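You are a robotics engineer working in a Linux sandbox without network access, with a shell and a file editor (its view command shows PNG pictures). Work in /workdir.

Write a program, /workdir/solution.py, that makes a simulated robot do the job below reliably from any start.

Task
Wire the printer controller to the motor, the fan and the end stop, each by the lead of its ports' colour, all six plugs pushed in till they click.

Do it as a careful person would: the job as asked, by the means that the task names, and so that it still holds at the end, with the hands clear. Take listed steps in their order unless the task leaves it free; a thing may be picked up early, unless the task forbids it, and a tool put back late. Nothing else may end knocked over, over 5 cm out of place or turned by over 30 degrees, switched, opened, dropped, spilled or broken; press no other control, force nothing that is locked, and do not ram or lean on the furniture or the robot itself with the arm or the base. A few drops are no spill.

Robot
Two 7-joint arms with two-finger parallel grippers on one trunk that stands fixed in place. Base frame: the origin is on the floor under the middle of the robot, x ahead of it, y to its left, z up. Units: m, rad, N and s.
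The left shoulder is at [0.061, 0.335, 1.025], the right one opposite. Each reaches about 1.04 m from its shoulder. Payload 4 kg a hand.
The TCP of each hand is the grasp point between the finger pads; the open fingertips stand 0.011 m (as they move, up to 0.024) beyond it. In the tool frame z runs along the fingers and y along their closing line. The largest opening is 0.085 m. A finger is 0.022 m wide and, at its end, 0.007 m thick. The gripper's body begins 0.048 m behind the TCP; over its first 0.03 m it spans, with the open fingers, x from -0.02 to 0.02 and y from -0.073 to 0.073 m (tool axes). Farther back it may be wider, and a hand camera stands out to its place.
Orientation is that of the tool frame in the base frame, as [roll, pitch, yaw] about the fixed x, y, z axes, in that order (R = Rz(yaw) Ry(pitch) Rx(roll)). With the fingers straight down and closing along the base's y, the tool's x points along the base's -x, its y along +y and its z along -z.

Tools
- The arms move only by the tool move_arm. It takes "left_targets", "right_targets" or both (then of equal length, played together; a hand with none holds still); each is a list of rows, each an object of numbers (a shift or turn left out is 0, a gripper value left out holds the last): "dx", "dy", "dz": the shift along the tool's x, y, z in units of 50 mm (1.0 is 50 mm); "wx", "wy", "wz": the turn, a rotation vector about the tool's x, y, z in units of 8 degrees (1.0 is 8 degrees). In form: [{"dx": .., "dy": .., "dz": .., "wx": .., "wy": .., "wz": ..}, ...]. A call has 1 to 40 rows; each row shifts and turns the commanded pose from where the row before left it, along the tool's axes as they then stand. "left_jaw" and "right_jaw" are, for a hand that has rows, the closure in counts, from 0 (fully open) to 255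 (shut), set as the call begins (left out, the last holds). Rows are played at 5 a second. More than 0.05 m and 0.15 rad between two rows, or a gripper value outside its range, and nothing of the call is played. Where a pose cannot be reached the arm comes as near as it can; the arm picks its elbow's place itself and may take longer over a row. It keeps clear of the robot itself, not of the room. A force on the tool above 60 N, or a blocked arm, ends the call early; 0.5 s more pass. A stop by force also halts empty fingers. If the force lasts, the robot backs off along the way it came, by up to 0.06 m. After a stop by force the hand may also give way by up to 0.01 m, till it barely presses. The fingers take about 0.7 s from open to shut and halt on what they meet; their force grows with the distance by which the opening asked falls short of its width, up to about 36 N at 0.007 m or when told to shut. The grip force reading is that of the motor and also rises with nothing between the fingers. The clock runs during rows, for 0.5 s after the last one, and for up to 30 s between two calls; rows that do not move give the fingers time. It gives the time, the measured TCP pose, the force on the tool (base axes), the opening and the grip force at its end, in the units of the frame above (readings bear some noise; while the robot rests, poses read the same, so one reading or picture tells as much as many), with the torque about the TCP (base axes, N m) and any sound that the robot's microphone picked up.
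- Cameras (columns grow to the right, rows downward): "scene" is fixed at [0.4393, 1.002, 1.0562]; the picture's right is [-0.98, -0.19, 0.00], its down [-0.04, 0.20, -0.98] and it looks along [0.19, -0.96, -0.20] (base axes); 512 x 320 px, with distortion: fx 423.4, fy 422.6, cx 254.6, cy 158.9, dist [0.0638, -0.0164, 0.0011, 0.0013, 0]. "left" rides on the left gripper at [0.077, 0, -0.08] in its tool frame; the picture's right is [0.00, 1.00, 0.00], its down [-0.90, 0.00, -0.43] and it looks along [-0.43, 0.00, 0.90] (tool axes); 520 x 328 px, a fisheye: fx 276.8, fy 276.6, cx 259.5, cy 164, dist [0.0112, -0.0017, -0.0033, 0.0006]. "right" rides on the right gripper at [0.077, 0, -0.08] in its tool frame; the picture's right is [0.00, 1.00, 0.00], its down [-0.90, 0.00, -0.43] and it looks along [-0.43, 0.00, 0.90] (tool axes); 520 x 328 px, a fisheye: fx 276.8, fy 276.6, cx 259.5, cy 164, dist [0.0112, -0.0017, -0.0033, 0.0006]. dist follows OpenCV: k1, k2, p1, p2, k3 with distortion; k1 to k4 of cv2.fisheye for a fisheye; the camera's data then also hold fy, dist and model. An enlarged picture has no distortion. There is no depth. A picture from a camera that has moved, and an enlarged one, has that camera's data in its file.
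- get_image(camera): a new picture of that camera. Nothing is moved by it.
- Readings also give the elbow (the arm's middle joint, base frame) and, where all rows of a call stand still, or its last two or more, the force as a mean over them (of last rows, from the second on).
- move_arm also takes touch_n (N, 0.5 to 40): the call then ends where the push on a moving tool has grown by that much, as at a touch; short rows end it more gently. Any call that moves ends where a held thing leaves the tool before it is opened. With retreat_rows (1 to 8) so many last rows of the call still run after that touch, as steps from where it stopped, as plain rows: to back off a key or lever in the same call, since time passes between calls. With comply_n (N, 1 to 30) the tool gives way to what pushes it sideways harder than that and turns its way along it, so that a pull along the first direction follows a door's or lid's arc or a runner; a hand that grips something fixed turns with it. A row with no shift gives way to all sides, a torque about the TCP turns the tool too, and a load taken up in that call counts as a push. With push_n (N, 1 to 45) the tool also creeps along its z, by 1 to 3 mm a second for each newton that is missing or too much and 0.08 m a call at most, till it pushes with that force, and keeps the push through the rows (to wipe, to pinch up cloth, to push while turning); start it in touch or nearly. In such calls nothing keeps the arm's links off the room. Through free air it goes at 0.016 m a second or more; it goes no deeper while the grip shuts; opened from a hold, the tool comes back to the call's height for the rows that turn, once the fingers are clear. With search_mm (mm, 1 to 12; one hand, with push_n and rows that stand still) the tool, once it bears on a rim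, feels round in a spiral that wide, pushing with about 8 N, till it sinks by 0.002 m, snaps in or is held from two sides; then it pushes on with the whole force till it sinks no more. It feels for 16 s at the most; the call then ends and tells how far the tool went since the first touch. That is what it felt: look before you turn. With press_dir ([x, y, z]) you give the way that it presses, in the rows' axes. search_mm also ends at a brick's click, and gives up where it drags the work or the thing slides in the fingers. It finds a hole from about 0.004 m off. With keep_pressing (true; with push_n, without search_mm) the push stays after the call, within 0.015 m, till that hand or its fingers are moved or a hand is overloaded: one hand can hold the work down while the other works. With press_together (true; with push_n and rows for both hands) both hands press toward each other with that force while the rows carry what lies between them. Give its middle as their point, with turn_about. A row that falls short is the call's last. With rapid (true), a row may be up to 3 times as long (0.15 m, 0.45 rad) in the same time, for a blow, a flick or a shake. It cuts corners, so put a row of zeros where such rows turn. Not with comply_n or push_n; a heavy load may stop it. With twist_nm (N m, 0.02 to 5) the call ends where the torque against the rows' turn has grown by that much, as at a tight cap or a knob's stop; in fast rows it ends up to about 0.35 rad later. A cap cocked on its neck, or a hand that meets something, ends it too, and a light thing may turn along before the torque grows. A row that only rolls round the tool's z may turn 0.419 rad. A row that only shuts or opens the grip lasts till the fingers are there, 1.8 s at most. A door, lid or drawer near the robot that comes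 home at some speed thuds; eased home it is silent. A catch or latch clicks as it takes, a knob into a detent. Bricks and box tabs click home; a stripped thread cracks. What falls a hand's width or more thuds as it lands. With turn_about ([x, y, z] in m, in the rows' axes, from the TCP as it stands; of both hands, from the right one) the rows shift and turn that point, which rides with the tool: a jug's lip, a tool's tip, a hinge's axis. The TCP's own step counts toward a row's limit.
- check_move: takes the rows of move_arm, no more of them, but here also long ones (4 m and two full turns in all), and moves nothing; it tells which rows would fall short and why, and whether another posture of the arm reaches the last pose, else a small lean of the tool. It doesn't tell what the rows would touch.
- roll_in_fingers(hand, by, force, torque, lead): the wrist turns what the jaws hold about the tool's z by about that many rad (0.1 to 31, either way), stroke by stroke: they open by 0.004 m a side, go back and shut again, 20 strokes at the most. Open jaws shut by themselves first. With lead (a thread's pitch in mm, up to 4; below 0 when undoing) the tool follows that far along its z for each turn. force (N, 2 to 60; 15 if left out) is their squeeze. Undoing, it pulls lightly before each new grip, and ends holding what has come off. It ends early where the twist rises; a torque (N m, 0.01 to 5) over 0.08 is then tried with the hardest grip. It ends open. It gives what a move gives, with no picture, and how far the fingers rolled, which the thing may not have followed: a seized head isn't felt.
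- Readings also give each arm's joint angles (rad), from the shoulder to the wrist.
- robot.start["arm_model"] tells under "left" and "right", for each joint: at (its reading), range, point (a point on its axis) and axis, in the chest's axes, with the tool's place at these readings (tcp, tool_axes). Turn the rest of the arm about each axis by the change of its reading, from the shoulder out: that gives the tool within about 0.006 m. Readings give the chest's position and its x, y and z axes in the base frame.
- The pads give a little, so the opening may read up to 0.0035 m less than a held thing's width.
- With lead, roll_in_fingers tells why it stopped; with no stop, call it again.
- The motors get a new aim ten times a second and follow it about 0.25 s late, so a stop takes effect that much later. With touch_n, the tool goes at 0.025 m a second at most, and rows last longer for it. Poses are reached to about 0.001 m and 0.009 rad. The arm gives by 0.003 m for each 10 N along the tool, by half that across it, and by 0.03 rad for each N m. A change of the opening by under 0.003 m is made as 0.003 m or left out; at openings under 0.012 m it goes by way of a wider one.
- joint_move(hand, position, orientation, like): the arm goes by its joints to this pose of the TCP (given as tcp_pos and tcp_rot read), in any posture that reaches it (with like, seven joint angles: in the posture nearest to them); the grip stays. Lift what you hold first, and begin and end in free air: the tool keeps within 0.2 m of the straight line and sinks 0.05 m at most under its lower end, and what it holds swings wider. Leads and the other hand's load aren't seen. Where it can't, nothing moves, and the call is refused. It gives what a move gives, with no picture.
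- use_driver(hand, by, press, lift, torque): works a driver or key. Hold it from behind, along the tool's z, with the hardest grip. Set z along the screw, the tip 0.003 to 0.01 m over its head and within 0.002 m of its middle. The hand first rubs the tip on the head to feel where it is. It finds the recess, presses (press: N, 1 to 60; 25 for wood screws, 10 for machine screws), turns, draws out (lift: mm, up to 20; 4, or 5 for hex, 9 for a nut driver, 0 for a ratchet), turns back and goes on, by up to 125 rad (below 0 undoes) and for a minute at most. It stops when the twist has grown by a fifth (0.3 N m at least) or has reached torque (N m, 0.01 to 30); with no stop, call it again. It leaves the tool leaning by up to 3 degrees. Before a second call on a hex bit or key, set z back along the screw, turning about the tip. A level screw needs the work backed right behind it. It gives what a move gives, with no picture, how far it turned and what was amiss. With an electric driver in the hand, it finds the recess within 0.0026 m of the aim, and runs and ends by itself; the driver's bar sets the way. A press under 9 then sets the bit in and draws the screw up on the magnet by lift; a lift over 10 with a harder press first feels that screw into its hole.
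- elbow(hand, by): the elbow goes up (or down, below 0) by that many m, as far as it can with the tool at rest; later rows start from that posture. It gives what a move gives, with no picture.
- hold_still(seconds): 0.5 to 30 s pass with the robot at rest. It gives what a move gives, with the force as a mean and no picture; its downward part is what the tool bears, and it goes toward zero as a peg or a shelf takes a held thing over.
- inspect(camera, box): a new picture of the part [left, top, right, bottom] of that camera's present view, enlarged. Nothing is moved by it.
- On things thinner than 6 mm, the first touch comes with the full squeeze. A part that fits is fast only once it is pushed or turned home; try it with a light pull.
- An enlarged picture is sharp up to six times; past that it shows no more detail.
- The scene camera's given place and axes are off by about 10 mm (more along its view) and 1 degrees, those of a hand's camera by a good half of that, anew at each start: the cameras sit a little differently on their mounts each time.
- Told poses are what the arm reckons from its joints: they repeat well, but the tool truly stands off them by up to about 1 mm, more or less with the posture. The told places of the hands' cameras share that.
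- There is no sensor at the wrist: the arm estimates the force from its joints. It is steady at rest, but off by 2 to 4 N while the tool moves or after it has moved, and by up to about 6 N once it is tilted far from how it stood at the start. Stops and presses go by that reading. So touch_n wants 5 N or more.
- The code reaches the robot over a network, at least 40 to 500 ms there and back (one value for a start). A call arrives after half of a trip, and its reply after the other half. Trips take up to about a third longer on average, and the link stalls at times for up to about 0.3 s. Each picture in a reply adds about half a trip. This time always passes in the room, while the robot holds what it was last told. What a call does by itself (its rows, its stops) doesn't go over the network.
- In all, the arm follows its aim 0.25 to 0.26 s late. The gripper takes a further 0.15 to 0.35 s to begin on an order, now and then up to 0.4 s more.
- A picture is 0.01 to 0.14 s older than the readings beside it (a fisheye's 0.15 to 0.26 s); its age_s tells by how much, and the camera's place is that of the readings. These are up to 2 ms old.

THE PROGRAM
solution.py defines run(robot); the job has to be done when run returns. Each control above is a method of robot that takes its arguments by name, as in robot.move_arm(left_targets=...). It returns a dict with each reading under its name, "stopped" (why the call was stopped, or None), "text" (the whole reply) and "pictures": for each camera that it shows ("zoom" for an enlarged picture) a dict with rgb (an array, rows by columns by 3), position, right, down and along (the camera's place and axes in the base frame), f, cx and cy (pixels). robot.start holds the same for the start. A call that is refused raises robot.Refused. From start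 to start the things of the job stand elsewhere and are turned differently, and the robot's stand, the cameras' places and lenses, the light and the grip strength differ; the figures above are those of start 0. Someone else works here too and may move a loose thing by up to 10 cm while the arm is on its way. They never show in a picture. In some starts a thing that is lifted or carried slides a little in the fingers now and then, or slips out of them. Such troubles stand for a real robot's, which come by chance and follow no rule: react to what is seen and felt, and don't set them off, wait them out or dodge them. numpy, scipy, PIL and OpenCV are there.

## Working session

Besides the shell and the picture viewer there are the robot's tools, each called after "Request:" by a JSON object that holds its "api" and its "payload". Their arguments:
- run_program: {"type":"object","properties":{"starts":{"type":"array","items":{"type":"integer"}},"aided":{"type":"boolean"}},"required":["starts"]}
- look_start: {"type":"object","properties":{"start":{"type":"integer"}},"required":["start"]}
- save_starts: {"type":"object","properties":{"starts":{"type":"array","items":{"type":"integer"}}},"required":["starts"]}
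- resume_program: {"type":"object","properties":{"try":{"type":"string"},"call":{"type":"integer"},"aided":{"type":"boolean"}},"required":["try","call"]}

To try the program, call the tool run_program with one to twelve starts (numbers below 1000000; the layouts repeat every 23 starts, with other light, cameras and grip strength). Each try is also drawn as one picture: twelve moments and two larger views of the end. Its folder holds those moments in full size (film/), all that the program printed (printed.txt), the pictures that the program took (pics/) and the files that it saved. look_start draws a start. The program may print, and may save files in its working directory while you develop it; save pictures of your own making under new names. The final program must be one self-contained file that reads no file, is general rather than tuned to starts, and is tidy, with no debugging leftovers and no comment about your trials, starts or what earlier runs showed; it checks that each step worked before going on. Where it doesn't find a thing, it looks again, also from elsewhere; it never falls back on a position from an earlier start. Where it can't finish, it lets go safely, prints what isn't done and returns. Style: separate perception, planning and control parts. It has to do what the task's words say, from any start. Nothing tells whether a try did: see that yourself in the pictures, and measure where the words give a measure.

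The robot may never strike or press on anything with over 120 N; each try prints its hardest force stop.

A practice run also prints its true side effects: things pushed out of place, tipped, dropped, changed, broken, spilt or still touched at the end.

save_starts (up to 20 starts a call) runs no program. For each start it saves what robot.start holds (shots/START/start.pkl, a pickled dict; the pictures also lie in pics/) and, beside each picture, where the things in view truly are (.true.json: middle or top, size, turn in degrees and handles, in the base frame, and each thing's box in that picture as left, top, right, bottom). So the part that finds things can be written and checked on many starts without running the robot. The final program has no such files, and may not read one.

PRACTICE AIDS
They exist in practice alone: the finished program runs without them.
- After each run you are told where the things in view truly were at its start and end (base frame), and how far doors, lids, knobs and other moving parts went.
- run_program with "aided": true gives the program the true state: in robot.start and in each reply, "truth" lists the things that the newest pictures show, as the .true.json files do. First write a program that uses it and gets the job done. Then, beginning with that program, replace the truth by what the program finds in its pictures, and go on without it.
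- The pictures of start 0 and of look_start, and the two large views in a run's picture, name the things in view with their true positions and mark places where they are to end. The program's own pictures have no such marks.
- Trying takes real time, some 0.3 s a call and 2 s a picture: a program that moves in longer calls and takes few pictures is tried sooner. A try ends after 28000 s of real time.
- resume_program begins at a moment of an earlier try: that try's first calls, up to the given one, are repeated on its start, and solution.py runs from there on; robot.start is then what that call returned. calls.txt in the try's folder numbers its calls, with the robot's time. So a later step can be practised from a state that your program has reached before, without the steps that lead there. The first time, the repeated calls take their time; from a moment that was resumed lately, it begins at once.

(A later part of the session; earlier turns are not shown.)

View /workdir/view/a.png

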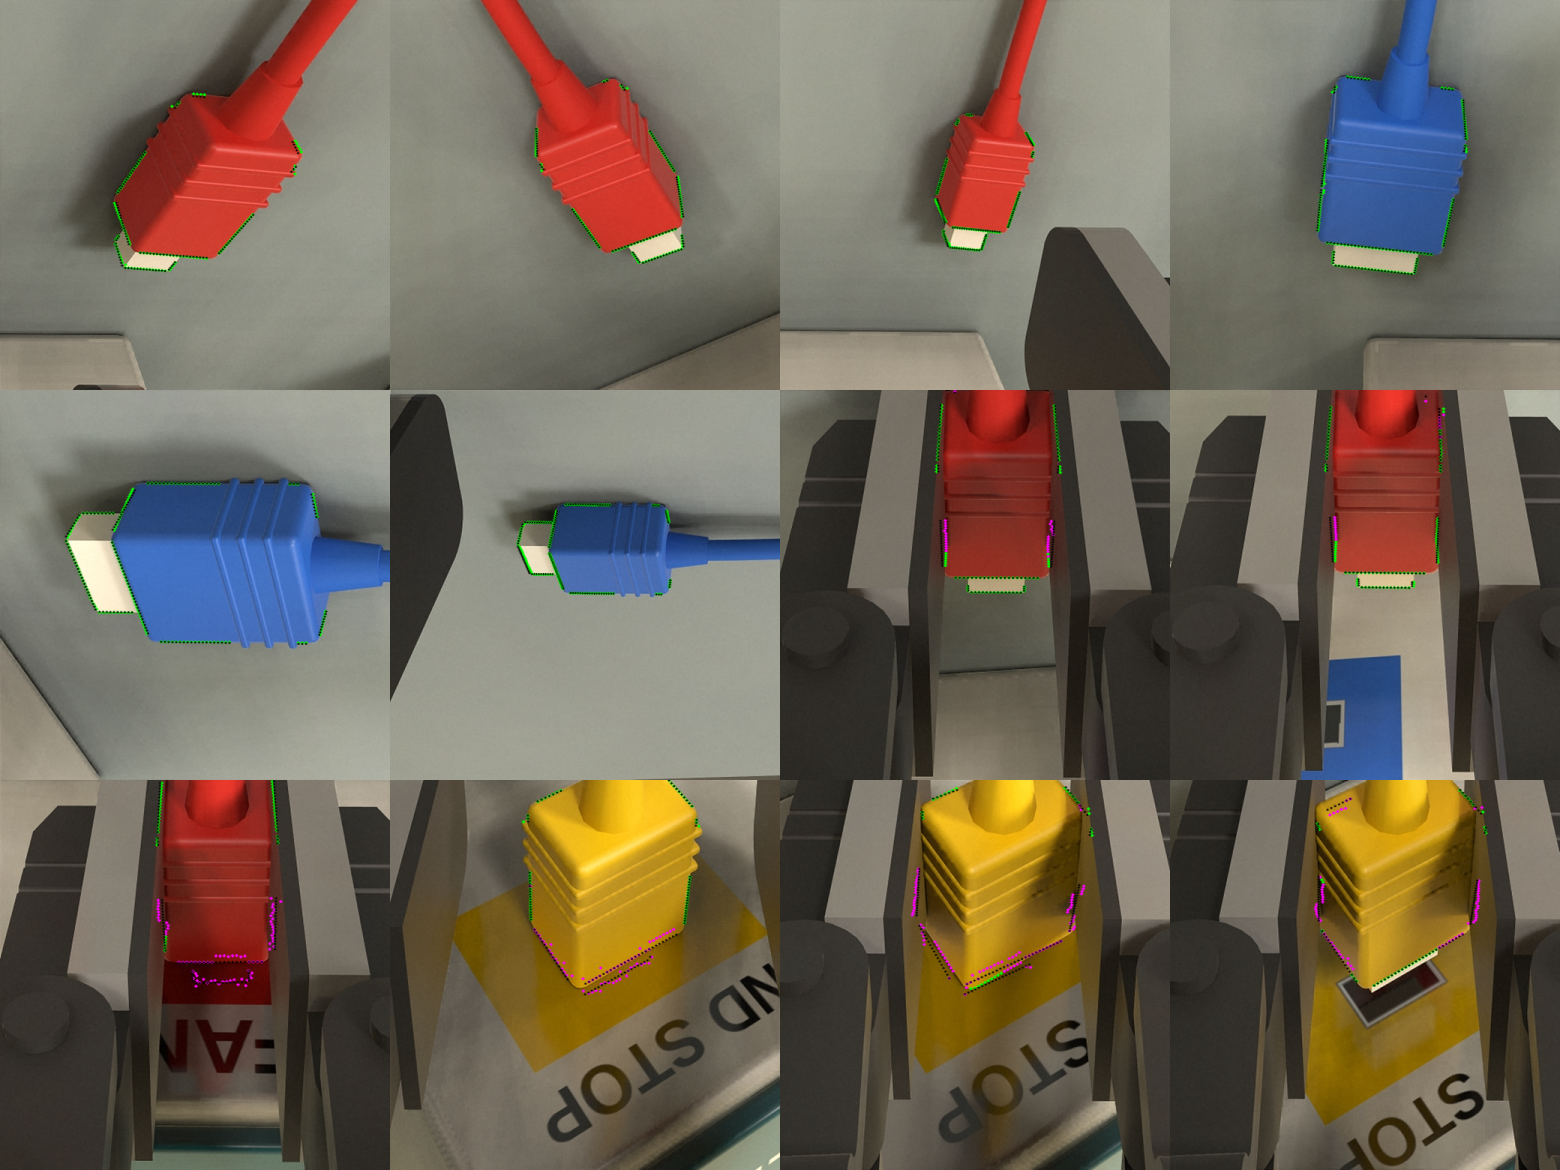

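```bash
cd /workdir && ls -la . src tools runs view && cat src/a_head.py
```

```text
.:
total 48
drwxr-xr-x  9 agent agent 4096 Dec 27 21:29 .
drwxr-xr-x 22 root  root  4096 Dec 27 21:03 ..
-rw-r--r--  1 agent agent 1789 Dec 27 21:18 e.py
drwxr-xr-x  2 agent agent 4096 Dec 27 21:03 pics
drwxr-xr-x  9 agent agent 4096 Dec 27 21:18 runs
drwxr-xr-x 25 agent agent 4096 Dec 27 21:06 shots
-rw-r--r--  1 agent agent 6245 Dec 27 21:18 solution.py
drwxr-xr-x  2 agent agent 4096 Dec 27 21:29 src
drwxr-xr-x  3 agent agent 4096 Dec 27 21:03 start0
drwxr-xr-x  2 agent agent 4096 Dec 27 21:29 tools
drwxr-xr-x  2 agent agent 4096 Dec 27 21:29 view

runs:
total 36
drwxr-xr-x 9 agent agent 4096 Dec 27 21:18 .
drwxr-xr-x 9 agent agent 4096 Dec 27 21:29 ..
drwxr-xr-x 3 agent agent 4096 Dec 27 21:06 002_start1
drwxr-xr-x 4 agent agent 4096 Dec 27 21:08 004_start2
drwxr-xr-x 4 agent agent 4096 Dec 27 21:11 005_start2
drwxr-xr-x 4 agent agent 4096 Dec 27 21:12 006_start2
drwxr-xr-x 4 agent agent 4096 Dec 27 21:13 007_start2
drwxr-xr-x 4 agent agent 4096 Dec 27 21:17 008_start2
drwxr-xr-x 4 agent agent 4096 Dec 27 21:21 009_start2

src:
total 36
drwxr-xr-x 2 agent agent  4096 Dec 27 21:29 .
drwxr-xr-x 9 agent agent  4096 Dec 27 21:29 ..
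-rw-r--r-- 1 agent agent  5008 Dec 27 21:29 a_head.py
-rw-r--r-- 1 agent agent 18786 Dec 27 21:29 b_perception.py

tools:
total 52
drwxr-xr-x 2 agent agent 4096 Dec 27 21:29 .
drwxr-xr-x 9 agent agent 4096 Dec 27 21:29 ..
-rw-r--r-- 1 agent agent 3081 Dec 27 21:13 ba0.py
-rw-r--r-- 1 agent agent 1012 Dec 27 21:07 base.py
-rw-r--r-- 1 agent agent 1334 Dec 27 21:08 cam.py
-rw-r--r-- 1 agent agent  742 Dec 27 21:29 dev.py
-rw-r--r-- 1 agent agent 2181 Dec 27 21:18 exp.py
-rw-r--r-- 1 agent agent 1263 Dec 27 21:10 kin.py
-rw-r--r-- 1 agent agent 1435 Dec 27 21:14 meas.py
-rw-r--r-- 1 agent agent 1253 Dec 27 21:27 meas2.py
-rw-r--r-- 1 agent agent   76 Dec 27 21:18 mk.sh
-rw-r--r-- 1 agent agent  848 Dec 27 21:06 mont.py
-rw-r--r-- 1 agent agent 1828 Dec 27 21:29 t1.py

view:
total 3868
drwxr-xr-x 2 agent agent    4096 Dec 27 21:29 .
drwxr-xr-x 9 agent agent    4096 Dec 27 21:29 ..
-rw-r--r-- 1 agent agent 2275069 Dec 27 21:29 a.png
-rw-r--r-- 1 agent agent 1663852 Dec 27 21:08 b.png
-rw-r--r-- 1 agent agent     196 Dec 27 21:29 mount.pkl
-rw-r--r-- 1 agent agent     300 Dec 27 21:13 x.pkl
"""Wires a printer controller to its motor, its fan and its end stop.

The left hand does the work. Its camera finds the row of boxes, calibrates
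itself on the coloured port patches and locates each plug, first on the bench
and again between the fingers. Each plug is pushed in until it is heard to
click. A port that is too far off for an upright hand gets its plug by way of
the controller's port of the same colour, which holds the plug while the hand
takes it again at a slant.

Frames: a plug's origin is the middle of its body's front face, with x along
the nose and z up. A port's frame is that of a plug seated in it.
"""
import itertools
from dataclasses import dataclass
from functools import cached_property

import cv2
import numpy as np
from scipy.ndimage import gaussian_filter1d, map_coordinates
from scipy.optimize import least_squares
from scipy.spatial.transform import Rotation

MM = 0.001
DEG = np.pi / 180
UP = np.array([0.0, 0.0, 1.0])

# The leads.
COLOURS = ("blue", "red", "yellow")
PLUG_WIDTH = {"blue": 18 * MM, "red": 13 * MM, "yellow": 16 * MM}
PLUG_LENGTH, PLUG_HEIGHT, PLUG_ROUNDING = 22 * MM, 11 * MM, 1.2 * MM
NOSE_LENGTH, NOSE_INSET = 7 * MM, 3 * MM
BOOT_LENGTH, BOOT_RADIUS = 8 * MM, 3.3 * MM

# The boxes. A block is (from, to) along the x, y and z of a box's middle port.
DEVICE = {"blue": "motor", "red": "fan", "yellow": "end stop"}
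PATCH_SIZE = (32.1 * MM, 22.1 * MM)
PORT_PITCH, PORT_HEIGHT = 50 * MM, 34.5 * MM
BLOCKS = {
    "controller": [((0, -78, -35), (70, 78, 28))],
    "motor": [((0, -27, -35), (52, 27, 27)), ((3, -22, 27), (49, 22, 68)), ((17, -9, 68), (35, 9, 90))],
    "fan": [((0, -27, -35), (46, 27, 27)), ((12, -27, 27), (32, 27, 80))],
    "end stop": [((0, -25, -35), (46, 25, 29)), ((8, -17, 29), (36, 17, 48))],
}
TYPICAL_BENCH = 0.74  # only to aim the first look; the height is then measured


# ---------------------------------------------------------------- geometry

class Pose:
    """A position p with axes R."""

    def __init__(self, p=(0, 0, 0), R=None):
        self.p = np.array(p, float)
        self.R = np.eye(3) if R is None else np.array(R, float)

    @classmethod
    def from_vector(cls, vector):
        return cls(vector[:3], turn(vector[3:6]))

    def vector(self):
        return np.r_[self.p, Rotation.from_matrix(self.R).as_rotvec()]

    def __matmul__(self, other):
        return Pose(self(other.p), self.R @ other.R)

    def __call__(self, points):
        return np.asarray(points) @ self.R.T + self.p

    def inverse(self):
        return Pose(-self.p @ self.R, self.R.T)

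    def moved(self, shift):
        return Pose(self.p + shift, self.R)

    @property
    def heading(self):
        return np.arctan2(self.R[1, 0], self.R[0, 0])


def turn(rotation_vector):
    return Rotation.from_rotvec(rotation_vector).as_matrix()


def level(point, heading):
    return Pose(point, turn(heading * UP))


def unit(vectors):
    return vectors / np.maximum(np.linalg.norm(vectors, axis=-1, keepdims=True), 1e-12)


def wrapped(angle, middle=0.0):
    return (angle - middle + np.pi) % (2 * np.pi) - np.pi + middle


def grid(*axes):
    """All combinations of the values along each axis, one to a row."""
    return np.stack(np.meshgrid(*axes, indexing="ij"), -1).reshape(-1, len(axes)).astype(float)


def corners(low, high):
    return grid(*zip(low, high))


@dataclass(eq=False)
class Port:
    box: str
    colour: str
    pose: Pose
    filled: bool = False

    def __str__(self):
        return f"the {self.box}'s {self.colour} port"


@dataclass(eq=False)
class Plug:
    colour: str
    pose: Pose
    score: float = 0.0


class Row:
    """The four boxes with their six ports, from the pose of each box's middle port."""

    def __init__(self, boxes):
        self.boxes = boxes
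        self.ports = [Port("controller", colour, boxes["controller"] @ Pose([0, (1 - k) * PORT_PITCH, 0]))
                      for k, colour in enumerate(COLOURS)]
        self.ports += [Port(DEVICE[colour], colour, boxes[DEVICE[colour]]) for colour in COLOURS]
        self.bench = np.mean([pose.p[2] for pose in boxes.values()]) - PORT_HEIGHT
        self.heading = boxes["controller"].heading
        ends = [port.pose.p for port in self.ports[3:] if port.colour != "red"]
        self.frame = level([*np.mean(ends, 0)[:2], self.bench], self.heading)

    def ports_of(self, colour):
        """The controller's port and the device's port of a colour."""
        return [port for port in self.ports if port.colour == colour]

    def blocks(self):
        return [(pose, np.array(low) * MM, np.array(high) * MM)
                for box, pose in self.boxes.items() for low, high in BLOCKS[box]]

    def clearance(self, points):
        """The least distance from any of the points to a box."""
        gaps = []
        for pose, low, high in self.blocks():
            local = pose.inverse()(points)
            gaps.append(np.linalg.norm(local - np.clip(local, low, high), axis=-1).min())
        return min(gaps)
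```

```bash
cd /workdir && cat src/b_perception.py
```

```text
# -------------------------------------------------------------- perception

class View:
    """A picture with its camera. mount corrects the camera's told place."""

    def __init__(self, picture, mount=Pose()):
        axes = np.array([picture["right"], picture["down"], picture["along"]]).T
        self.told = Pose(picture["position"], Rotation.from_matrix(axes).as_matrix())
        self.pose = self.told @ mount
        self.rgb = picture["rgb"].astype(np.float32)
        self.focal = np.array([picture["f"], picture.get("fy", picture["f"])])
        self.centre = np.array([picture["cx"], picture["cy"]])
        self.fisheye = np.array(picture["dist"]) if picture.get("model") == "fisheye" else None
        self.size = np.array(self.rgb.shape[1::-1])

    def _lens(self, angle):
        return angle * (1 + angle ** 2 * np.polyval(self.fisheye[::-1], angle ** 2))

    def project(self, points, pose=None):
        local = (pose or self.pose).inverse()(points)
        across, depth = local[..., :2], local[..., 2:]
        if self.fisheye is None:
            flat = across / np.maximum(depth, 1e-3)
        else:
            angle = np.arctan2(np.linalg.norm(across, axis=-1, keepdims=True), depth)
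            flat = unit(across) * self._lens(np.minimum(angle, 1.3))
        return flat * self.focal + self.centre

    def on_plane(self, pixels, height):
        """Where the rays through the pixels meet a level plane."""
        flat = (np.asarray(pixels, float) - self.centre) / self.focal
        if self.fisheye is not None:
            angles = np.linspace(0, 1.3, 200)
            radius = np.linalg.norm(flat, axis=-1, keepdims=True)
            flat = unit(flat) * np.tan(np.interp(radius, self._lens(angles), angles))
        rays = np.concatenate([flat, np.ones_like(flat[..., :1])], -1) @ self.pose.R.T
        return self.pose.p + rays * (height - self.pose.p[2]) / np.minimum(rays[..., 2:], -1e-3)

    def scale(self, point):
        """Pixels to the metre at a point."""
        return self.focal[0] / np.linalg.norm(point - self.pose.p)

    def shows(self, points):
        pixels = self.project(points)
        return np.all((pixels >= 0) & (pixels <= self.size - 1), -1)

    def at(self, layer, points):
        return sample(layer, self.project(points))

    def silhouette(self, points, grow=0.0):
        """The mask of the points' convex hull, grown by so many metres."""
        mask = np.zeros(self.rgb.shape[:2], np.uint8)
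        hull = cv2.convexHull(np.clip(self.project(points), -3000, 3000).round().astype(np.int32))
        cv2.fillConvexPoly(mask, hull, 1)
        rim = int(round(2 * grow * self.scale(np.mean(points, 0))))
        if rim:
            cv2.polylines(mask, [hull], True, 1, min(rim, 200))
        return mask > 0

    @cached_property
    def smooth(self):
        return cv2.GaussianBlur(self.rgb, (0, 0), 0.7)

    @cached_property
    def brightness(self):
        return self.smooth.mean(-1)

    @cached_property
    def tint(self):
        """For each colour, its surplus over the others. It mixes linearly across an edge."""
        r, g, b = np.moveaxis(self.smooth, -1, 0)
        return {"blue": b - r, "red": r - g, "yellow": g - b}

    @cached_property
    def strength(self):
        """For each colour, how surely a pixel has it, from 0 to 1, whatever the shade."""
        r, g, b = np.moveaxis(self.smooth + 4, -1, 0)

        def ramp(value, low, high):
            return np.clip((value - low) / (high - low), 0, 1)

        lit = ramp(self.smooth.max(-1), 25, 45)
        return {
            "blue": lit * ramp(1 - r / b, 0.15, 0.45) * ramp(1 - g / b, 0.05, 0.2) * ramp(g / r, 0.9, 1.05),
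            "red": lit * ramp(1 - np.maximum(g, b) / r, 0.25, 0.55) * ramp(1 - (g - b) / r, 0.72, 0.82),
            "yellow": lit * ramp(1 - b / g, 0.35, 0.6) * ramp(g / r, 0.55, 0.68) * ramp(r / g, 0.95, 1.05),
            "teal": lit * ramp(1 - r / g, 0.2, 0.45) * ramp(g / b, 0.8, 0.92) * ramp(b / g, 0.7, 0.82),
        }

    @cached_property
    def leads(self):
        return np.max([self.strength[colour] for colour in COLOURS], 0)


def sample(layer, pixels):
    return map_coordinates(layer, [pixels[..., 1], pixels[..., 0]], order=1, mode="nearest")


def outlines(mask):
    return cv2.findContours(mask.astype(np.uint8), cv2.RETR_EXTERNAL, cv2.CHAIN_APPROX_NONE)[0]


def find_edges(layer, pixels, normals, reach, gate=None):
    """Where the layer falls off along each outward normal, and by how much a pixel.

    With a gate, only edges count that have the gate high inside and low outside.
    """
    steps = np.arange(-reach - 4, reach + 4.25, 0.5)
    line = pixels[:, None] + steps[:, None] * normals[:, None]
    fall = np.maximum(-2 * gaussian_filter1d(sample(layer, line), 1.5, axis=1, order=1), 0)
    merit = fall * (abs(steps) <= reach) / (1 + (steps / reach) ** 2)
    if gate is not None:
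        step = 3 * normals[:, None]
        merit *= np.maximum(sample(gate, line - step) - sample(gate, line + step), 0)
    best = merit.argmax(1)
    each = np.arange(len(best))
    peak = np.maximum(fall - 0.4 * fall[each, best, None], 0) * (abs(steps - steps[best, None]) <= 2.5)
    offset = peak @ steps / np.maximum(peak.sum(1), 1e-9)
    return pixels + offset[:, None] * normals, merit[each, best]


# The row of boxes.

def find_controller(view):
    """A rough pose of the controller's middle port, from its teal lid and the side where the leads lie."""
    top = TYPICAL_BENCH + PORT_HEIGHT + BLOCKS["controller"][0][1][2] * MM
    mask = cv2.morphologyEx((view.strength["teal"] > 0.5).astype(np.uint8), cv2.MORPH_CLOSE, np.ones((5, 5)))
    leads = view.on_plane(np.argwhere(view.leads > 0.6)[:, ::-1], TYPICAL_BENCH)
    for outline in sorted(outlines(mask), key=cv2.contourArea, reverse=True)[:3]:
        lid = view.on_plane(outline[:, 0], top)[:, :2].astype(np.float32)
        middle, sides, angle = cv2.minAreaRect(lid)
        long, short = max(sides), min(sides)
        if not (0.115 < long < 0.19 and 0.045 < short < 0.09 and cv2.contourArea(lid) > 0.7 * long * short):
            continue
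        pose = level([*middle, TYPICAL_BENCH + PORT_HEIGHT], angle * DEG + (sides[0] > sides[1]) * np.pi / 2)
        local = pose.inverse()(leads)
        sides_of_leads = local[(abs(local[:, 1]) < 0.3) & (abs(abs(local[:, 0]) - 0.17) < 0.12), 0]
        if len(sides_of_leads) > 50:
            facing = pose.heading + np.pi * (np.mean(sides_of_leads > 0) > 0.5)
            return level(pose.p, facing) @ Pose([-short / 2, 0, 0])
    return None


def slotted_blobs(view, colour):
    """The middles of the colour's blobs that have a dark slot in them."""
    middles = []
    for outline in outlines(view.strength[colour] > 0.5):
        hull = cv2.convexHull(outline)
        moments = cv2.moments(hull)
        if moments["m00"] < 40 or cv2.contourArea(outline) < 0.6 * moments["m00"]:
            continue
        middle = np.array([moments["m10"], moments["m01"]]) / moments["m00"]
        ring = middle + 0.75 * (hull[:, 0] - middle)
        value = view.smooth.max(-1)
        if sample(value, middle[None])[0] < 0.8 * np.median(sample(value, ring)):
            middles.append(middle)
    return middles


def find_row(view, guess):
    """The row from a picture of its front. guess is the rough pose of the controller's middle port."""
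    blobs = {colour: slotted_blobs(view, colour) for colour in COLOURS}
    ports = np.outer([1, 0, -1], [0, PORT_PITCH, 0])
    fits = []
    for triple in itertools.product(*blobs.values()):
        seen = view.on_plane(np.array(triple), guess.p[2])
        if np.linalg.norm(seen - guess(ports), axis=1).max() < 0.09:
            fit = least_squares(lambda x: (view.project(level(x[:3], x[3])(ports)) - triple).ravel(),
                                [*seen[1], guess.heading])
            if fit.cost < 3 and abs(fit.x[2] - guess.p[2]) < 0.08:
                fits.append(fit)
    if not fits:
        return None
    x = min(fits, key=lambda fit: fit.cost).x
    boxes = {"controller": level(x[:3], x[3])}
    for colour in COLOURS:
        points = view.on_plane(np.array(blobs[colour]), x[2])
        local = boxes["controller"].inverse()(points)
        misfit = abs(local[:, 0]) + ((abs(local[:, 1]) < 0.085) | (abs(local[:, 1]) > 0.4))
        if misfit.min() > 0.04:
            return None
        boxes[DEVICE[colour]] = level(points[misfit.argmin()], x[3])
    return Row(boxes)


def patch_corners(pose):
    return pose(np.array([[0, -1, -1], [0, 1, -1], [0, 1, 1], [0, -1, 1]]) * [0, *PATCH_SIZE] / 2)


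def measure_patch(view, port):
    """The pixels of the four corners of a port's patch, or None unless all its sides are seen."""
    expected = view.project(patch_corners(port.pose))
    area = cv2.contourArea(expected.astype(np.float32))
    shapes = [shape for shape in outlines(view.strength[port.colour] > 0.5)
              if 0.7 < cv2.contourArea(shape) / area < 1.4]
    if not shapes:
        return None
    shape = min(shapes, key=lambda shape: np.linalg.norm(shape.mean((0, 1)) - expected.mean(0)))
    quad = cv2.approxPolyDP(shape, 0.02 * cv2.arcLength(shape, True), True)[:, 0].astype(float)
    if len(quad) != 4 or quad.min() < 4 or (quad > view.size - 5).any():
        return None
    middle = quad.mean(0)
    order = [np.linalg.norm(quad - middle - corner, axis=1).argmin() for corner in expected - expected.mean(0)]
    if len(set(order)) < 4:
        return None
    lines = []
    for a, b in zip(quad[order], np.roll(quad[order], -1, 0)):
        normal = unit((b - a)[::-1] * [1, -1])
        normal *= np.sign(normal @ (a - middle))
        along = a + np.linspace(0.1, 0.9, 30)[:, None] * (b - a)
        edge, _ = find_edges(view.tint[port.colour], along, np.tile(normal, (30, 1)), 5)
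        _, spread, axes = np.linalg.svd(edge - edge.mean(0))
        if spread[1] / np.sqrt(30) > 0.4:
            return None
        lines.append(np.r_[axes[1], -axes[1] @ edge.mean(0)])
    crossings = np.cross(np.roll(lines, 1, 0), lines)
    return crossings[:, :2] / crossings[:, 2:]


def calibrate(row, sightings):
    """Fits the camera's mount and the boxes to sightings (view, port, corner pixels).

    Returns the mount, the new row and each sighting's misfit in metres.
    """
    names = list(row.boxes)

    def unpack(x):
        boxes = {name: level(x[6 + 4 * k:9 + 4 * k], x[9 + 4 * k]) for k, name in enumerate(names)}
        return Pose.from_vector(x[:6]), Row(boxes)

    def misfits(x):
        mount, fitted = unpack(x)
        return np.array([
            (view.project(patch_corners(fitted.ports[row.ports.index(port)].pose), view.told @ mount) - pixels)
            / view.scale(port.pose.p) for view, port, pixels in sightings])

    start = np.r_[np.zeros(6), np.ravel([[*pose.p, pose.heading] for pose in row.boxes.values()])]
    leeway = np.r_[[6 * MM] * 3, [0.7 * DEG] * 3, [0.05] * (4 * len(names))]

    def residuals(x):
        return np.r_[misfits(x).ravel() / (0.1 * MM), (x - start) / leeway]

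    x = least_squares(residuals, start, x_scale=leeway).x
    x = least_squares(residuals, x, x_scale=leeway, loss="cauchy").x
    return *unpack(x), np.sqrt((misfits(x) ** 2).mean((1, 2)))


# The plugs.

def body_box(colour):
    half = PLUG_WIDTH[colour] / 2
    return np.array([-PLUG_LENGTH, -half, -PLUG_HEIGHT / 2]), np.array([0, half, PLUG_HEIGHT / 2])


def nose_box(colour):
    high = np.array([NOSE_LENGTH, PLUG_WIDTH[colour] / 2 - NOSE_INSET, PLUG_HEIGHT / 2 - NOSE_INSET])
    return high * [0, -1, -1], high


def tail_box(length):
    return (np.array([-PLUG_LENGTH - length, -BOOT_RADIUS, -BOOT_RADIUS]),
            np.array([-PLUG_LENGTH, BOOT_RADIUS, BOOT_RADIUS]))


def hidden_by_row(view, row):
    """The mask of the boxes and of the plugs that are seated in them."""
    solids = [pose(corners(low, high)) for pose, low, high in row.blocks()]
    solids += [port.pose(corners(*body_box(port.colour))) for port in row.ports if port.filled]
    return np.any([view.silhouette(solid) for solid in solids], 0)


def match_plug(view, colour, middle, hidden):
    """The level pose near middle (a body's centre) that looks most like a plug, with a score of up to 1."""
    half = PLUG_WIDTH[colour] / 2
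    parts = [
        grid(np.array([-19, -15, -11, -7, -3]) * MM, [2.5 * MM - half, 0, half - 2.5 * MM], [0]),
        grid(np.array([-25, -28, -31, -34, -38]) * MM, [0], [0]),
        np.vstack([grid(np.array([-18, -11, -4]) * MM, [-half - 4.5 * MM, half + 4.5 * MM], [0]),
                   grid([-28 * MM], [-7 * MM, 7 * MM], [0]), grid([6 * MM, 9 * MM], [-3 * MM, 3 * MM], [0])]),
        grid([4.5 * MM, 5.5 * MM], [-1.5 * MM, 1.5 * MM], [2.5 * MM]),
        grid([5 * MM], [-half - 2 * MM, half + 2 * MM], [0]),
    ]
    shifts = middle + grid(*[np.arange(-4.5, 5, 1.5) * MM] * 2, [0])
    turns = turn(np.outer(np.arange(0, 360, 5) * DEG, UP))

    def read(layer, part):
        offsets = np.einsum("hij,pj->hpi", turns, part + [PLUG_LENGTH / 2, 0, 0])
        return view.at(layer, shifts[:, None, None] + offsets).mean(-1)

    own = view.strength[colour] * ~hidden
    covered = np.maximum(own, 0.6 * view.leads * ~hidden)
    body, tail, outside = read(covered, parts[0]), read(covered, parts[1]), read(own, parts[2])
    nose = np.clip(read(view.brightness, parts[3]) / (read(view.brightness, parts[4]) + 1) - 1, 0, 0.3) / 0.3
    score = 0.45 * body + 0.3 * tail + 0.25 * nose * (1 - read(view.leads, parts[3])) - 0.45 * outside
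    i, k = np.unravel_index(score.argmax(), score.shape)
    return Plug(colour, Pose(shifts[i], turns[k]) @ Pose([PLUG_LENGTH / 2, 0, 0]), score[i, k])


def find_plugs(view, row, colour):
    """The loose plugs of a colour on the bench: the thick places of its lead that have a nose and a tail."""
    xs, ys = np.arange(-400, 80) * MM, np.arange(-480, 480) * MM
    points = row.frame(grid(xs, ys, [PLUG_HEIGHT / 2])).reshape(len(xs), len(ys), 3)
    pixels = view.project(points).astype(np.float32)
    hidden = hidden_by_row(view, row)

    def from_above(layer):
        return cv2.remap(layer * ~hidden, pixels, None, cv2.INTER_LINEAR)

    own = from_above(view.strength[colour])
    solid = cv2.morphologyEx((from_above(view.leads) > 0.5).astype(np.uint8), cv2.MORPH_CLOSE, np.ones((3, 3)))
    thick = cv2.distanceTransform(solid, cv2.DIST_L2, 5) >= 4.5
    share = cv2.GaussianBlur(own, (0, 0), 5) * thick
    plugs = []
    for _ in range(6):
        i, k = np.unravel_index(share.argmax(), share.shape)
        if share[i, k] < 0.4:
            break
        cv2.circle(share, (int(k), int(i)), 13, 0, -1)
        plugs.append(match_plug(view, colour, points[i, k], hidden))
    return distinct([plug for plug in plugs if plug.score > 0.55])


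def distinct(plugs):
    """The best of each group of sightings of one plug, best first."""
    kept = []
    for plug in sorted(plugs, key=lambda plug: -plug.score):
        if all(np.linalg.norm(body_middle(plug) - body_middle(other)) > 14 * MM for other in kept):
            kept.append(plug)
    return kept


def body_middle(plug):
    return plug.pose([-PLUG_LENGTH / 2, 0, 0])


def box_outline(view, pose, low, high, rounding):
    """Points on the outline of a rounded box as the view sees it, their outward normals and their edges' numbers."""
    eye = pose.inverse()(view.pose.p)
    low, high = low + rounding, high - rounding
    points, normals, edges = [], [], []
    for axis in range(3):
        across = [k for k in range(3) if k != axis]
        for number, sides in enumerate(itertools.product((-1, 1), repeat=2)):
            outward = np.zeros(3)
            outward[across] = sides
            corner = np.where(outward > 0, high, low)
            facing = ((eye - corner) * outward)[across] > 0
            if facing[0] == facing[1]:
                continue
            count = max(int((high - low)[axis] / (0.5 * MM)), 3)
            line = np.tile(corner, (count, 1))
            line[:, axis] = np.linspace(low[axis] + 0.4 * MM, high[axis] - 0.4 * MM, count)
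            normal = unit(np.cross(np.eye(3)[axis], corner - eye))
            normal *= np.sign(normal @ outward)
            points.append(line + rounding * normal)
            normals.append(np.tile(normal, (count, 1)))
            edges.append(np.full(count, 4 * axis + number))
    return np.vstack(points), np.vstack(normals), np.concatenate(edges)


def plug_edges(view, colour, pose, reach):
    """Pairs the outline of a plug at pose with edges in the picture, up to reach metres off.

    Returns the model's points, the pixels found, their normals, and which of them were clear edges.
    """
    body, nose = body_box(colour), nose_box(colour)
    tail = view.silhouette(pose(corners(*tail_box(25 * MM))), 1 * MM)
    body_mask = view.silhouette(pose(corners(*body)), 0.3 * MM)
    found = []
    for box, rounding, excluded, layer, gate in (
            (body, PLUG_ROUNDING, tail, view.tint[colour], view.strength[colour]),
            (nose, 0.0, body_mask, view.brightness * (1 - 0.7 * view.leads), None)):
        points, normals, edges = box_outline(view, pose, *box, rounding)
        pixels = view.project(pose(points))
        on_rib = (edges < 4) & (abs(points[:, 0] + 15 * MM) < 4.2 * MM)
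        use = (sample(excluded.astype(np.float32), pixels) < 0.5) & ~on_rib & view.shows(pose(points))
        points, pixels = points[use], pixels[use]
        normals = unit(view.project(pose(points + 0.1 * MM * normals[use])) - pixels)
        edge, merit = find_edges(layer, pixels, normals, max(reach * view.scale(pose.p), 2.0), gate)
        found.append((points, edge, normals, merit > 3))
    return [np.concatenate(part) for part in zip(*found)]


def fit_plug(view, colour, guess, leeway, reach=3 * MM):
    """The plug whose outline fits the picture; its score is the share of the outline that was matched.

    leeway tells how far it may be from guess: along and about its own x, y and z.
    """
    leeway = np.array(leeway) * np.repeat([MM, DEG], 3)
    x = np.zeros(6)
    scale = view.scale(guess.p)
    for reach in (reach, reach / 2, 1 * MM, 0.5 * MM, 0.35 * MM):
        points, edge, normals, clear = plug_edges(view, colour, guess @ Pose.from_vector(x), reach)
        if clear.sum() < 12:
            return Plug(colour, guess, 0.0)

        def misfit(x):
            return ((view.project((guess @ Pose.from_vector(x))(points)) - edge) * normals).sum(1)[clear] / scale

        def residuals(x):
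            soft = misfit(x) / (0.3 * reach)
            return np.r_[np.sign(soft) * np.sqrt(np.log1p(soft ** 2)), x / leeway]

        x = least_squares(residuals, x, x_scale=leeway, max_nfev=15).x
    return Plug(colour, guess @ Pose.from_vector(x), np.sum(abs(misfit(x)) < 0.25 * MM) / len(clear))
```

```bash
cd /workdir && for f in tools/dev.py tools/t1.py tools/base.py tools/kin.py tools/exp.py tools/mk.sh tools/mont.py; do echo "#### $f"; cat $f; done; echo; cat e.py tools/e.py 2>/dev/null
```

```text
#### tools/dev.py
import sys, glob, json, pickle, os
sys.path.insert(0,'/workdir/tools')
from mont import mont
exec(''.join(open(f).read() for f in sorted(glob.glob('/workdir/src/*.py'))))
np.set_printoptions(precision=2,suppress=True,linewidth=160)
def overlay(view,plug,reach=0.5e-3,zoom=1):
    im=np.ascontiguousarray(view.rgb[...,::-1].astype(np.uint8))
    pts,edge,n,clear=plug_edges(view,plug.colour,plug.pose,reach)
    for p,e,c in zip(view.project(plug.pose(pts)),edge,clear):
        cv2.circle(im,tuple((e*16).astype(int)),24,(0,255,0) if c else (255,0,255),-1,cv2.LINE_AA,4)
        cv2.circle(im,tuple((p*16).astype(int)),12,(0,0,0),-1,cv2.LINE_AA,4)
    return im
def fmt(pose): 
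    v=pose.vector(); return f"{v[:3]*1000} {np.degrees(v[3:])}"
#### tools/t1.py
exec(open('/workdir/tools/dev.py').read())
import time
log=pickle.load(open('runs/007_start2/log.pkl','rb'))
row=Row({'controller':level([0.745,0.282,0.771],0),'motor':level([0.745,0.39,0.771],0),'fan':level([0.745,0.14,0.771],0),'end stop':level([0.745,0.07,0.771],0)})
S=[]
for pic,_ in log[:25]:
    if 'zoom' in pic:
        v=View(pic['zoom'])
        for port in row.ports[:3]:
            q=measure_patch(v,port)
            if q is not None and v.shows(port.pose.p): S.append((v,port,q))
t=time.time(); mount,row2,mis=calibrate(row,S); print(time.time()-t,fmt(mount),fmt(row2.boxes['controller']),mis*1000)
pickle.dump(mount.vector(),open('view/mount.pkl','wb'))
Z=[l[0]['zoom'] for l in log if 'zoom' in l[0]]
ims=[];L=(3,3,1.5,5,5,10)
for i,col,c,h in [(3,'red',(0.702,0.35),-7),(7,'red',(0.702,0.35),-7),(15,'red',(0.702,0.35),-7),(20,'blue',(0.709,0.417),-8),(22,'blue',(0.709,0.417),-8),(23,'blue',(0.722,0.517),-8)]:
    v=View(Z[i],mount); g=level([*c,0.7455],h*DEG)@Pose([0.0115,0,0])
    t=time.time();p=fit_plug(v,col,g,L); print(i,col,fmt(p.pose),round(p.score,2),round(time.time()-t,2)); ims.append(overlay(v,p))
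for run,col,g0 in (('008','red',level([0.702,0.35,0.7455],-6.7*DEG)@Pose([0.0115,0,0])),('009','yellow',None)):
    log=pickle.load(open(f'runs/{run}_start2/log.pkl','rb')); Z=[l for l in log if 'zoom' in l[0]]
    if g0 is None: Z=Z[4:]; g0=level([0.7486,0.2301,0.7745],0)
    held=None
    for k,(pic,(p,R)) in enumerate(Z):
        v=View(pic['zoom'],mount); T=Pose(p,R)
        g=g0 if k<(2 if run=='008' else 3) else T@held
        f=fit_plug(v,col,g,(3,1,3,3,5,2)); 
        if k==(1 if run=='008' else 2): held=T.inverse()@g0
        print(run,k,fmt(f.pose),'| rel',fmt(g.inverse()@f.pose),round(f.score,2))
        if k in (1,2,4): ims.append(overlay(v,f))
mont(ims,'view/a.png',4,0.75)
#### tools/base.py
import numpy as np, cv2, pickle, os, time
from scipy.spatial.transform import Rotation as Rot

def pose_of(r, hand='left'):
    return np.array(r[hand+'_tcp_pos'],float), Rot.from_euler('xyz', r[hand+'_tcp_rot']).as_matrix()

def tool_R(heading, lean=0.0):
    """fingers down, tool -x along heading; lean tips the fingers toward the heading"""
    f=np.array([np.cos(heading),np.sin(heading),0.]); up=np.array([0,0,1.])
    z=-up*np.cos(lean)+f*np.sin(lean)
    x=-f*np.cos(lean)-up*np.sin(lean)
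    return np.column_stack([x,np.cross(z,x),z])

def rows_between(p0,R0,p1,R1,step=0.03,turn=0.1,nmin=1):
    rv=Rot.from_matrix(R0.T@R1).as_rotvec()
    n=max(nmin,int(np.ceil(np.linalg.norm(p1-p0)/step)),int(np.ceil(np.linalg.norm(rv)/turn)))
    rows=[];R=R0
    for i in range(n):
        d=R.T@(p1-p0)/n/0.05; w=np.degrees(rv/n)/8
        rows.append(dict(dx=float(d[0]),dy=float(d[1]),dz=float(d[2]),wx=float(w[0]),wy=float(w[1]),wz=float(w[2])))
        R=R@Rot.from_rotvec(rv/n).as_matrix()
    return rows
#### tools/kin.py
class Kin:
    def __init__(s, start, hand='left'):
        m=start['arm_model'][hand]
        s.at=np.array(m['at']); s.lim=np.array(m['range']); 
        Rc=np.array(start['chest axes']).T; pc=np.array(start['chest position'])
        s.P=np.array(m['point'])@Rc.T+pc; s.A=np.array(m['axis'])@Rc.T
        s.A/=np.linalg.norm(s.A,axis=1,keepdims=True)
        s.tcp=Rc@np.array(m['tcp'])+pc
        u,_,vt=np.linalg.svd(Rc@np.array(m['tool_axes']).T); s.R=u@vt
    def fk(s,q):
        R=np.eye(3);t=np.zeros(3);P=[];A=[]
        Rs=Rot.from_rotvec(s.A*(np.asarray(q)-s.at)[:,None]).as_matrix()
        for i in range(7):
            P.append(R@s.P[i]+t);A.append(R@s.A[i])
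            t=t+R@(s.P[i]-Rs[i]@s.P[i]);R=R@Rs[i]
        return R@s.tcp+t,R@s.R,np.array(P),np.array(A)
    def ik(s,p,R,q0,iters=100):
        q=np.array(q0,float)
        for _ in range(iters):
            t,Rt,P,A=s.fk(q)
            e=np.r_[p-t,0.3*Rot.from_matrix(R@Rt.T).as_rotvec()]
            if np.linalg.norm(e)<1e-5: break
            J=np.vstack([np.cross(A,t-P).T,0.3*A.T])
            dq=J.T@np.linalg.solve(J@J.T+1e-4*np.eye(6),e)
            dq*=min(1,0.2/np.abs(dq).max())
            q=np.clip(q+dq,s.lim[:,0]+0.02,s.lim[:,1]-0.02)
        return q,np.linalg.norm(e)
#### tools/exp.py
class X:
    def __init__(s,robot):
        s.robot=robot; s.r=robot.start; s.log=[]; s.out=open('out.txt','w'); s.K=Kin(s.r) if 'arm_model' in s.r else None
    def say(s,*a): print(*a,file=s.out,flush=True)
    def line(s,tag=''):
        r=s.r
        extra=[l for l in r['text'].split('\n') if not l.startswith(('right','chest','left_','clock','left joints'))]
        s.say(tag,'t',r['clock'],'p',(np.array(r['left_tcp_pos'])*1000).round(1).tolist(),'rot',np.degrees(r['left_tcp_rot']).round(1).tolist(),'F',r['left_force'],'o',r['left_opening'],r['left_finger_force'],*[e[:150] for e in extra])
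    def go(s,p,R,tag='',settle=2,step=0.03,turn=0.1,**kw):
        p0,R0=pose_of(s.r)
        s.r=s.robot.move_arm(left_targets=rows_between(p0,R0,np.array(p,float),R,step,turn)+[{}]*settle,**kw); s.line(tag)
    def by(s,d,tag='',n=1,settle=2,**kw):
        p0,R0=pose_of(s.r)
        s.r=s.robot.move_arm(left_targets=rows_between(p0,R0,p0+np.array(d),R0,nmin=n)+[{}]*settle,**kw); s.line(tag)
    def jaw(s,c,n=5):
        s.r=s.robot.move_arm(left_targets=[{}]*n,left_jaw=c); s.line('jaw %d'%c)
    def pic(s):
        q=s.robot.get_image(camera='left'); s.log.append((dict(q['pictures']),pose_of(s.r))); s.c=q['pictures']['left']; return s.c
    def zoom(s,P,half=45):
        c=s.pic()
        o=c['position'];R=np.array([c['right'],c['down'],c['along']])
        v=R@(np.array(P)-o); n=(v[:2]/v[2]).reshape(1,1,2)
        u=cv2.fisheye.distortPoints(n,np.array([[c['f'],0,c['cx']],[0,c['fy'],c['cy']],[0,0,1.]]),np.array(c['dist'])).ravel()
        u=np.clip(u,half,np.array([520,328])-half)
        q=s.robot.inspect(camera='left',box=[int(u[0]-half),int(u[1]-half),int(u[0]+half),int(u[1]+half)])
        s.log.append((dict(q['pictures']),pose_of(s.r))); pickle.dump(s.log,open('log.pkl','wb'))
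    def prep(s):
        r=s.r;p,R=pose_of(r,'right')
        r=s.robot.move_arm(right_targets=rows_between(p,R,np.array([0.36,-0.33,1.05]),R))
        f=np.array(r['left_joint angles']); f[4]+=np.pi; f[5]*=-1; f[6]+=np.pi
        f=(f+np.pi)%(2*np.pi)-np.pi
        s.r=s.robot.joint_move(hand='left',position=r['left_tcp_pos'],orientation=r['left_tcp_rot'],like=f.tolist())
#### tools/mk.sh
cd /workdir; cat tools/base.py tools/kin.py tools/exp.py e.py > solution.py
#### tools/mont.py
import sys, cv2, numpy as np
def mont(files, out, cols=3, scale=1.0, labels=None):
    ims=[]
    for i,f in enumerate(files):
        im=cv2.imread(f) if isinstance(f,str) else f
        im=cv2.resize(im,None,fx=scale,fy=scale,interpolation=cv2.INTER_CUBIC if scale>1 else cv2.INTER_AREA)
        lab=labels[i] if labels else (f[-28:] if isinstance(f,str) else '')
        cv2.putText(im,lab,(3,14),cv2.FONT_HERSHEY_SIMPLEX,0.45,(0,255,255),1,cv2.LINE_AA)
        ims.append(im)
    h=max(i.shape[0] for i in ims); w=max(i.shape[1] for i in ims)
    rows=(len(ims)+cols-1)//cols
    M=np.zeros((rows*h,cols*w,3),np.uint8)
    for k,im in enumerate(ims):
        r,c=divmod(k,cols); M[r*h:r*h+im.shape[0],c*w:c*w+im.shape[1]]=im
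    cv2.imwrite(out,M)
if __name__=='__main__':
    mont(sys.argv[4:],sys.argv[1],int(sys.argv[2]),float(sys.argv[3]))

def run(robot):
    x=X(robot); x.prep()
    th=np.radians(12); h=np.radians(-17); f=np.array([np.cos(h),np.sin(h),0])
    R=tool_R(h,th)
    front=np.array([0.673,0.107,0.7455])+0.0115*f
    tip=front-0.016*f; tip[2]=0.74+0.001+0.011*np.sin(th)
    tcp=tip-0.024*R[:,2]
    x.go(tcp+[0,0,0.03],R,left_jaw=165); x.go(tcp,R,step=0.01); x.go(tcp,R)
    x.jaw(255)
    p,Rg=pose_of(x.r); off=Rg.T@(front-p)
    x.by([-0.01,0,0.03],n=3)
    port=np.array([0.7486,0.2301,0.7745])
    for roll in (20,15,10,0):
        R=Rot.from_rotvec([np.radians(roll),0,0]).as_matrix()@tool_R(0,th)
        x.go(port-[0.02,0,0]-R@off,R); x.go(port-[0.009,0,0]-R@off,R,step=0.004); x.go(port-[0.009,0,0]-R@off,R)
        x.say('ROLL',roll,'seated tcp would be',port-R@off)
        done=False
        for i in range(7):
            x.by([0.003,0,0],'push',n=2)
            if 'snap' in x.r['text']: done=True
            if done or x.r['left_force'][0]<-28: break
        x.zoom(port)
        if done: break
        x.by([-0.003*(i+1),0,0],'back',n=5)
    x.by([-0.005,0,0],'relax',n=2)
    x.jaw(150)
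    x.zoom(port)
    R=Rot.from_rotvec([np.radians(33),0,0]).as_matrix()@tool_R(0,th)
    tcp=port-[0.016,0,0]-(0.024-0.012)*R[:,2]
    x.go(tcp,R); x.go(tcp,R)
    x.zoom(port)
    x.jaw(255)
    p,Rg=pose_of(x.r); off=Rg.T@(port-p)
    x.zoom(port)
    for i in range(8):
        x.by([-0.003,0,0],'pull',n=2)
        if 'pop' in x.r['text']: break
    p,Rm=pose_of(x.r); x.zoom(p+Rm@off)
    x.r=robot.hold_still(seconds=20); x.line('still')
    p,Rm=pose_of(x.r); x.zoom(p+Rm@off)
    x.go(port-[0.009,0,0]-R@off,R,step=0.004); x.go(port-[0.009,0,0]-R@off,R)
    for i in range(7):
        x.by([0.003,0,0],'push',n=2)
        if 'snap' in x.r['text'] or x.r['left_force'][0]<-28: break
    x.zoom(port)
```

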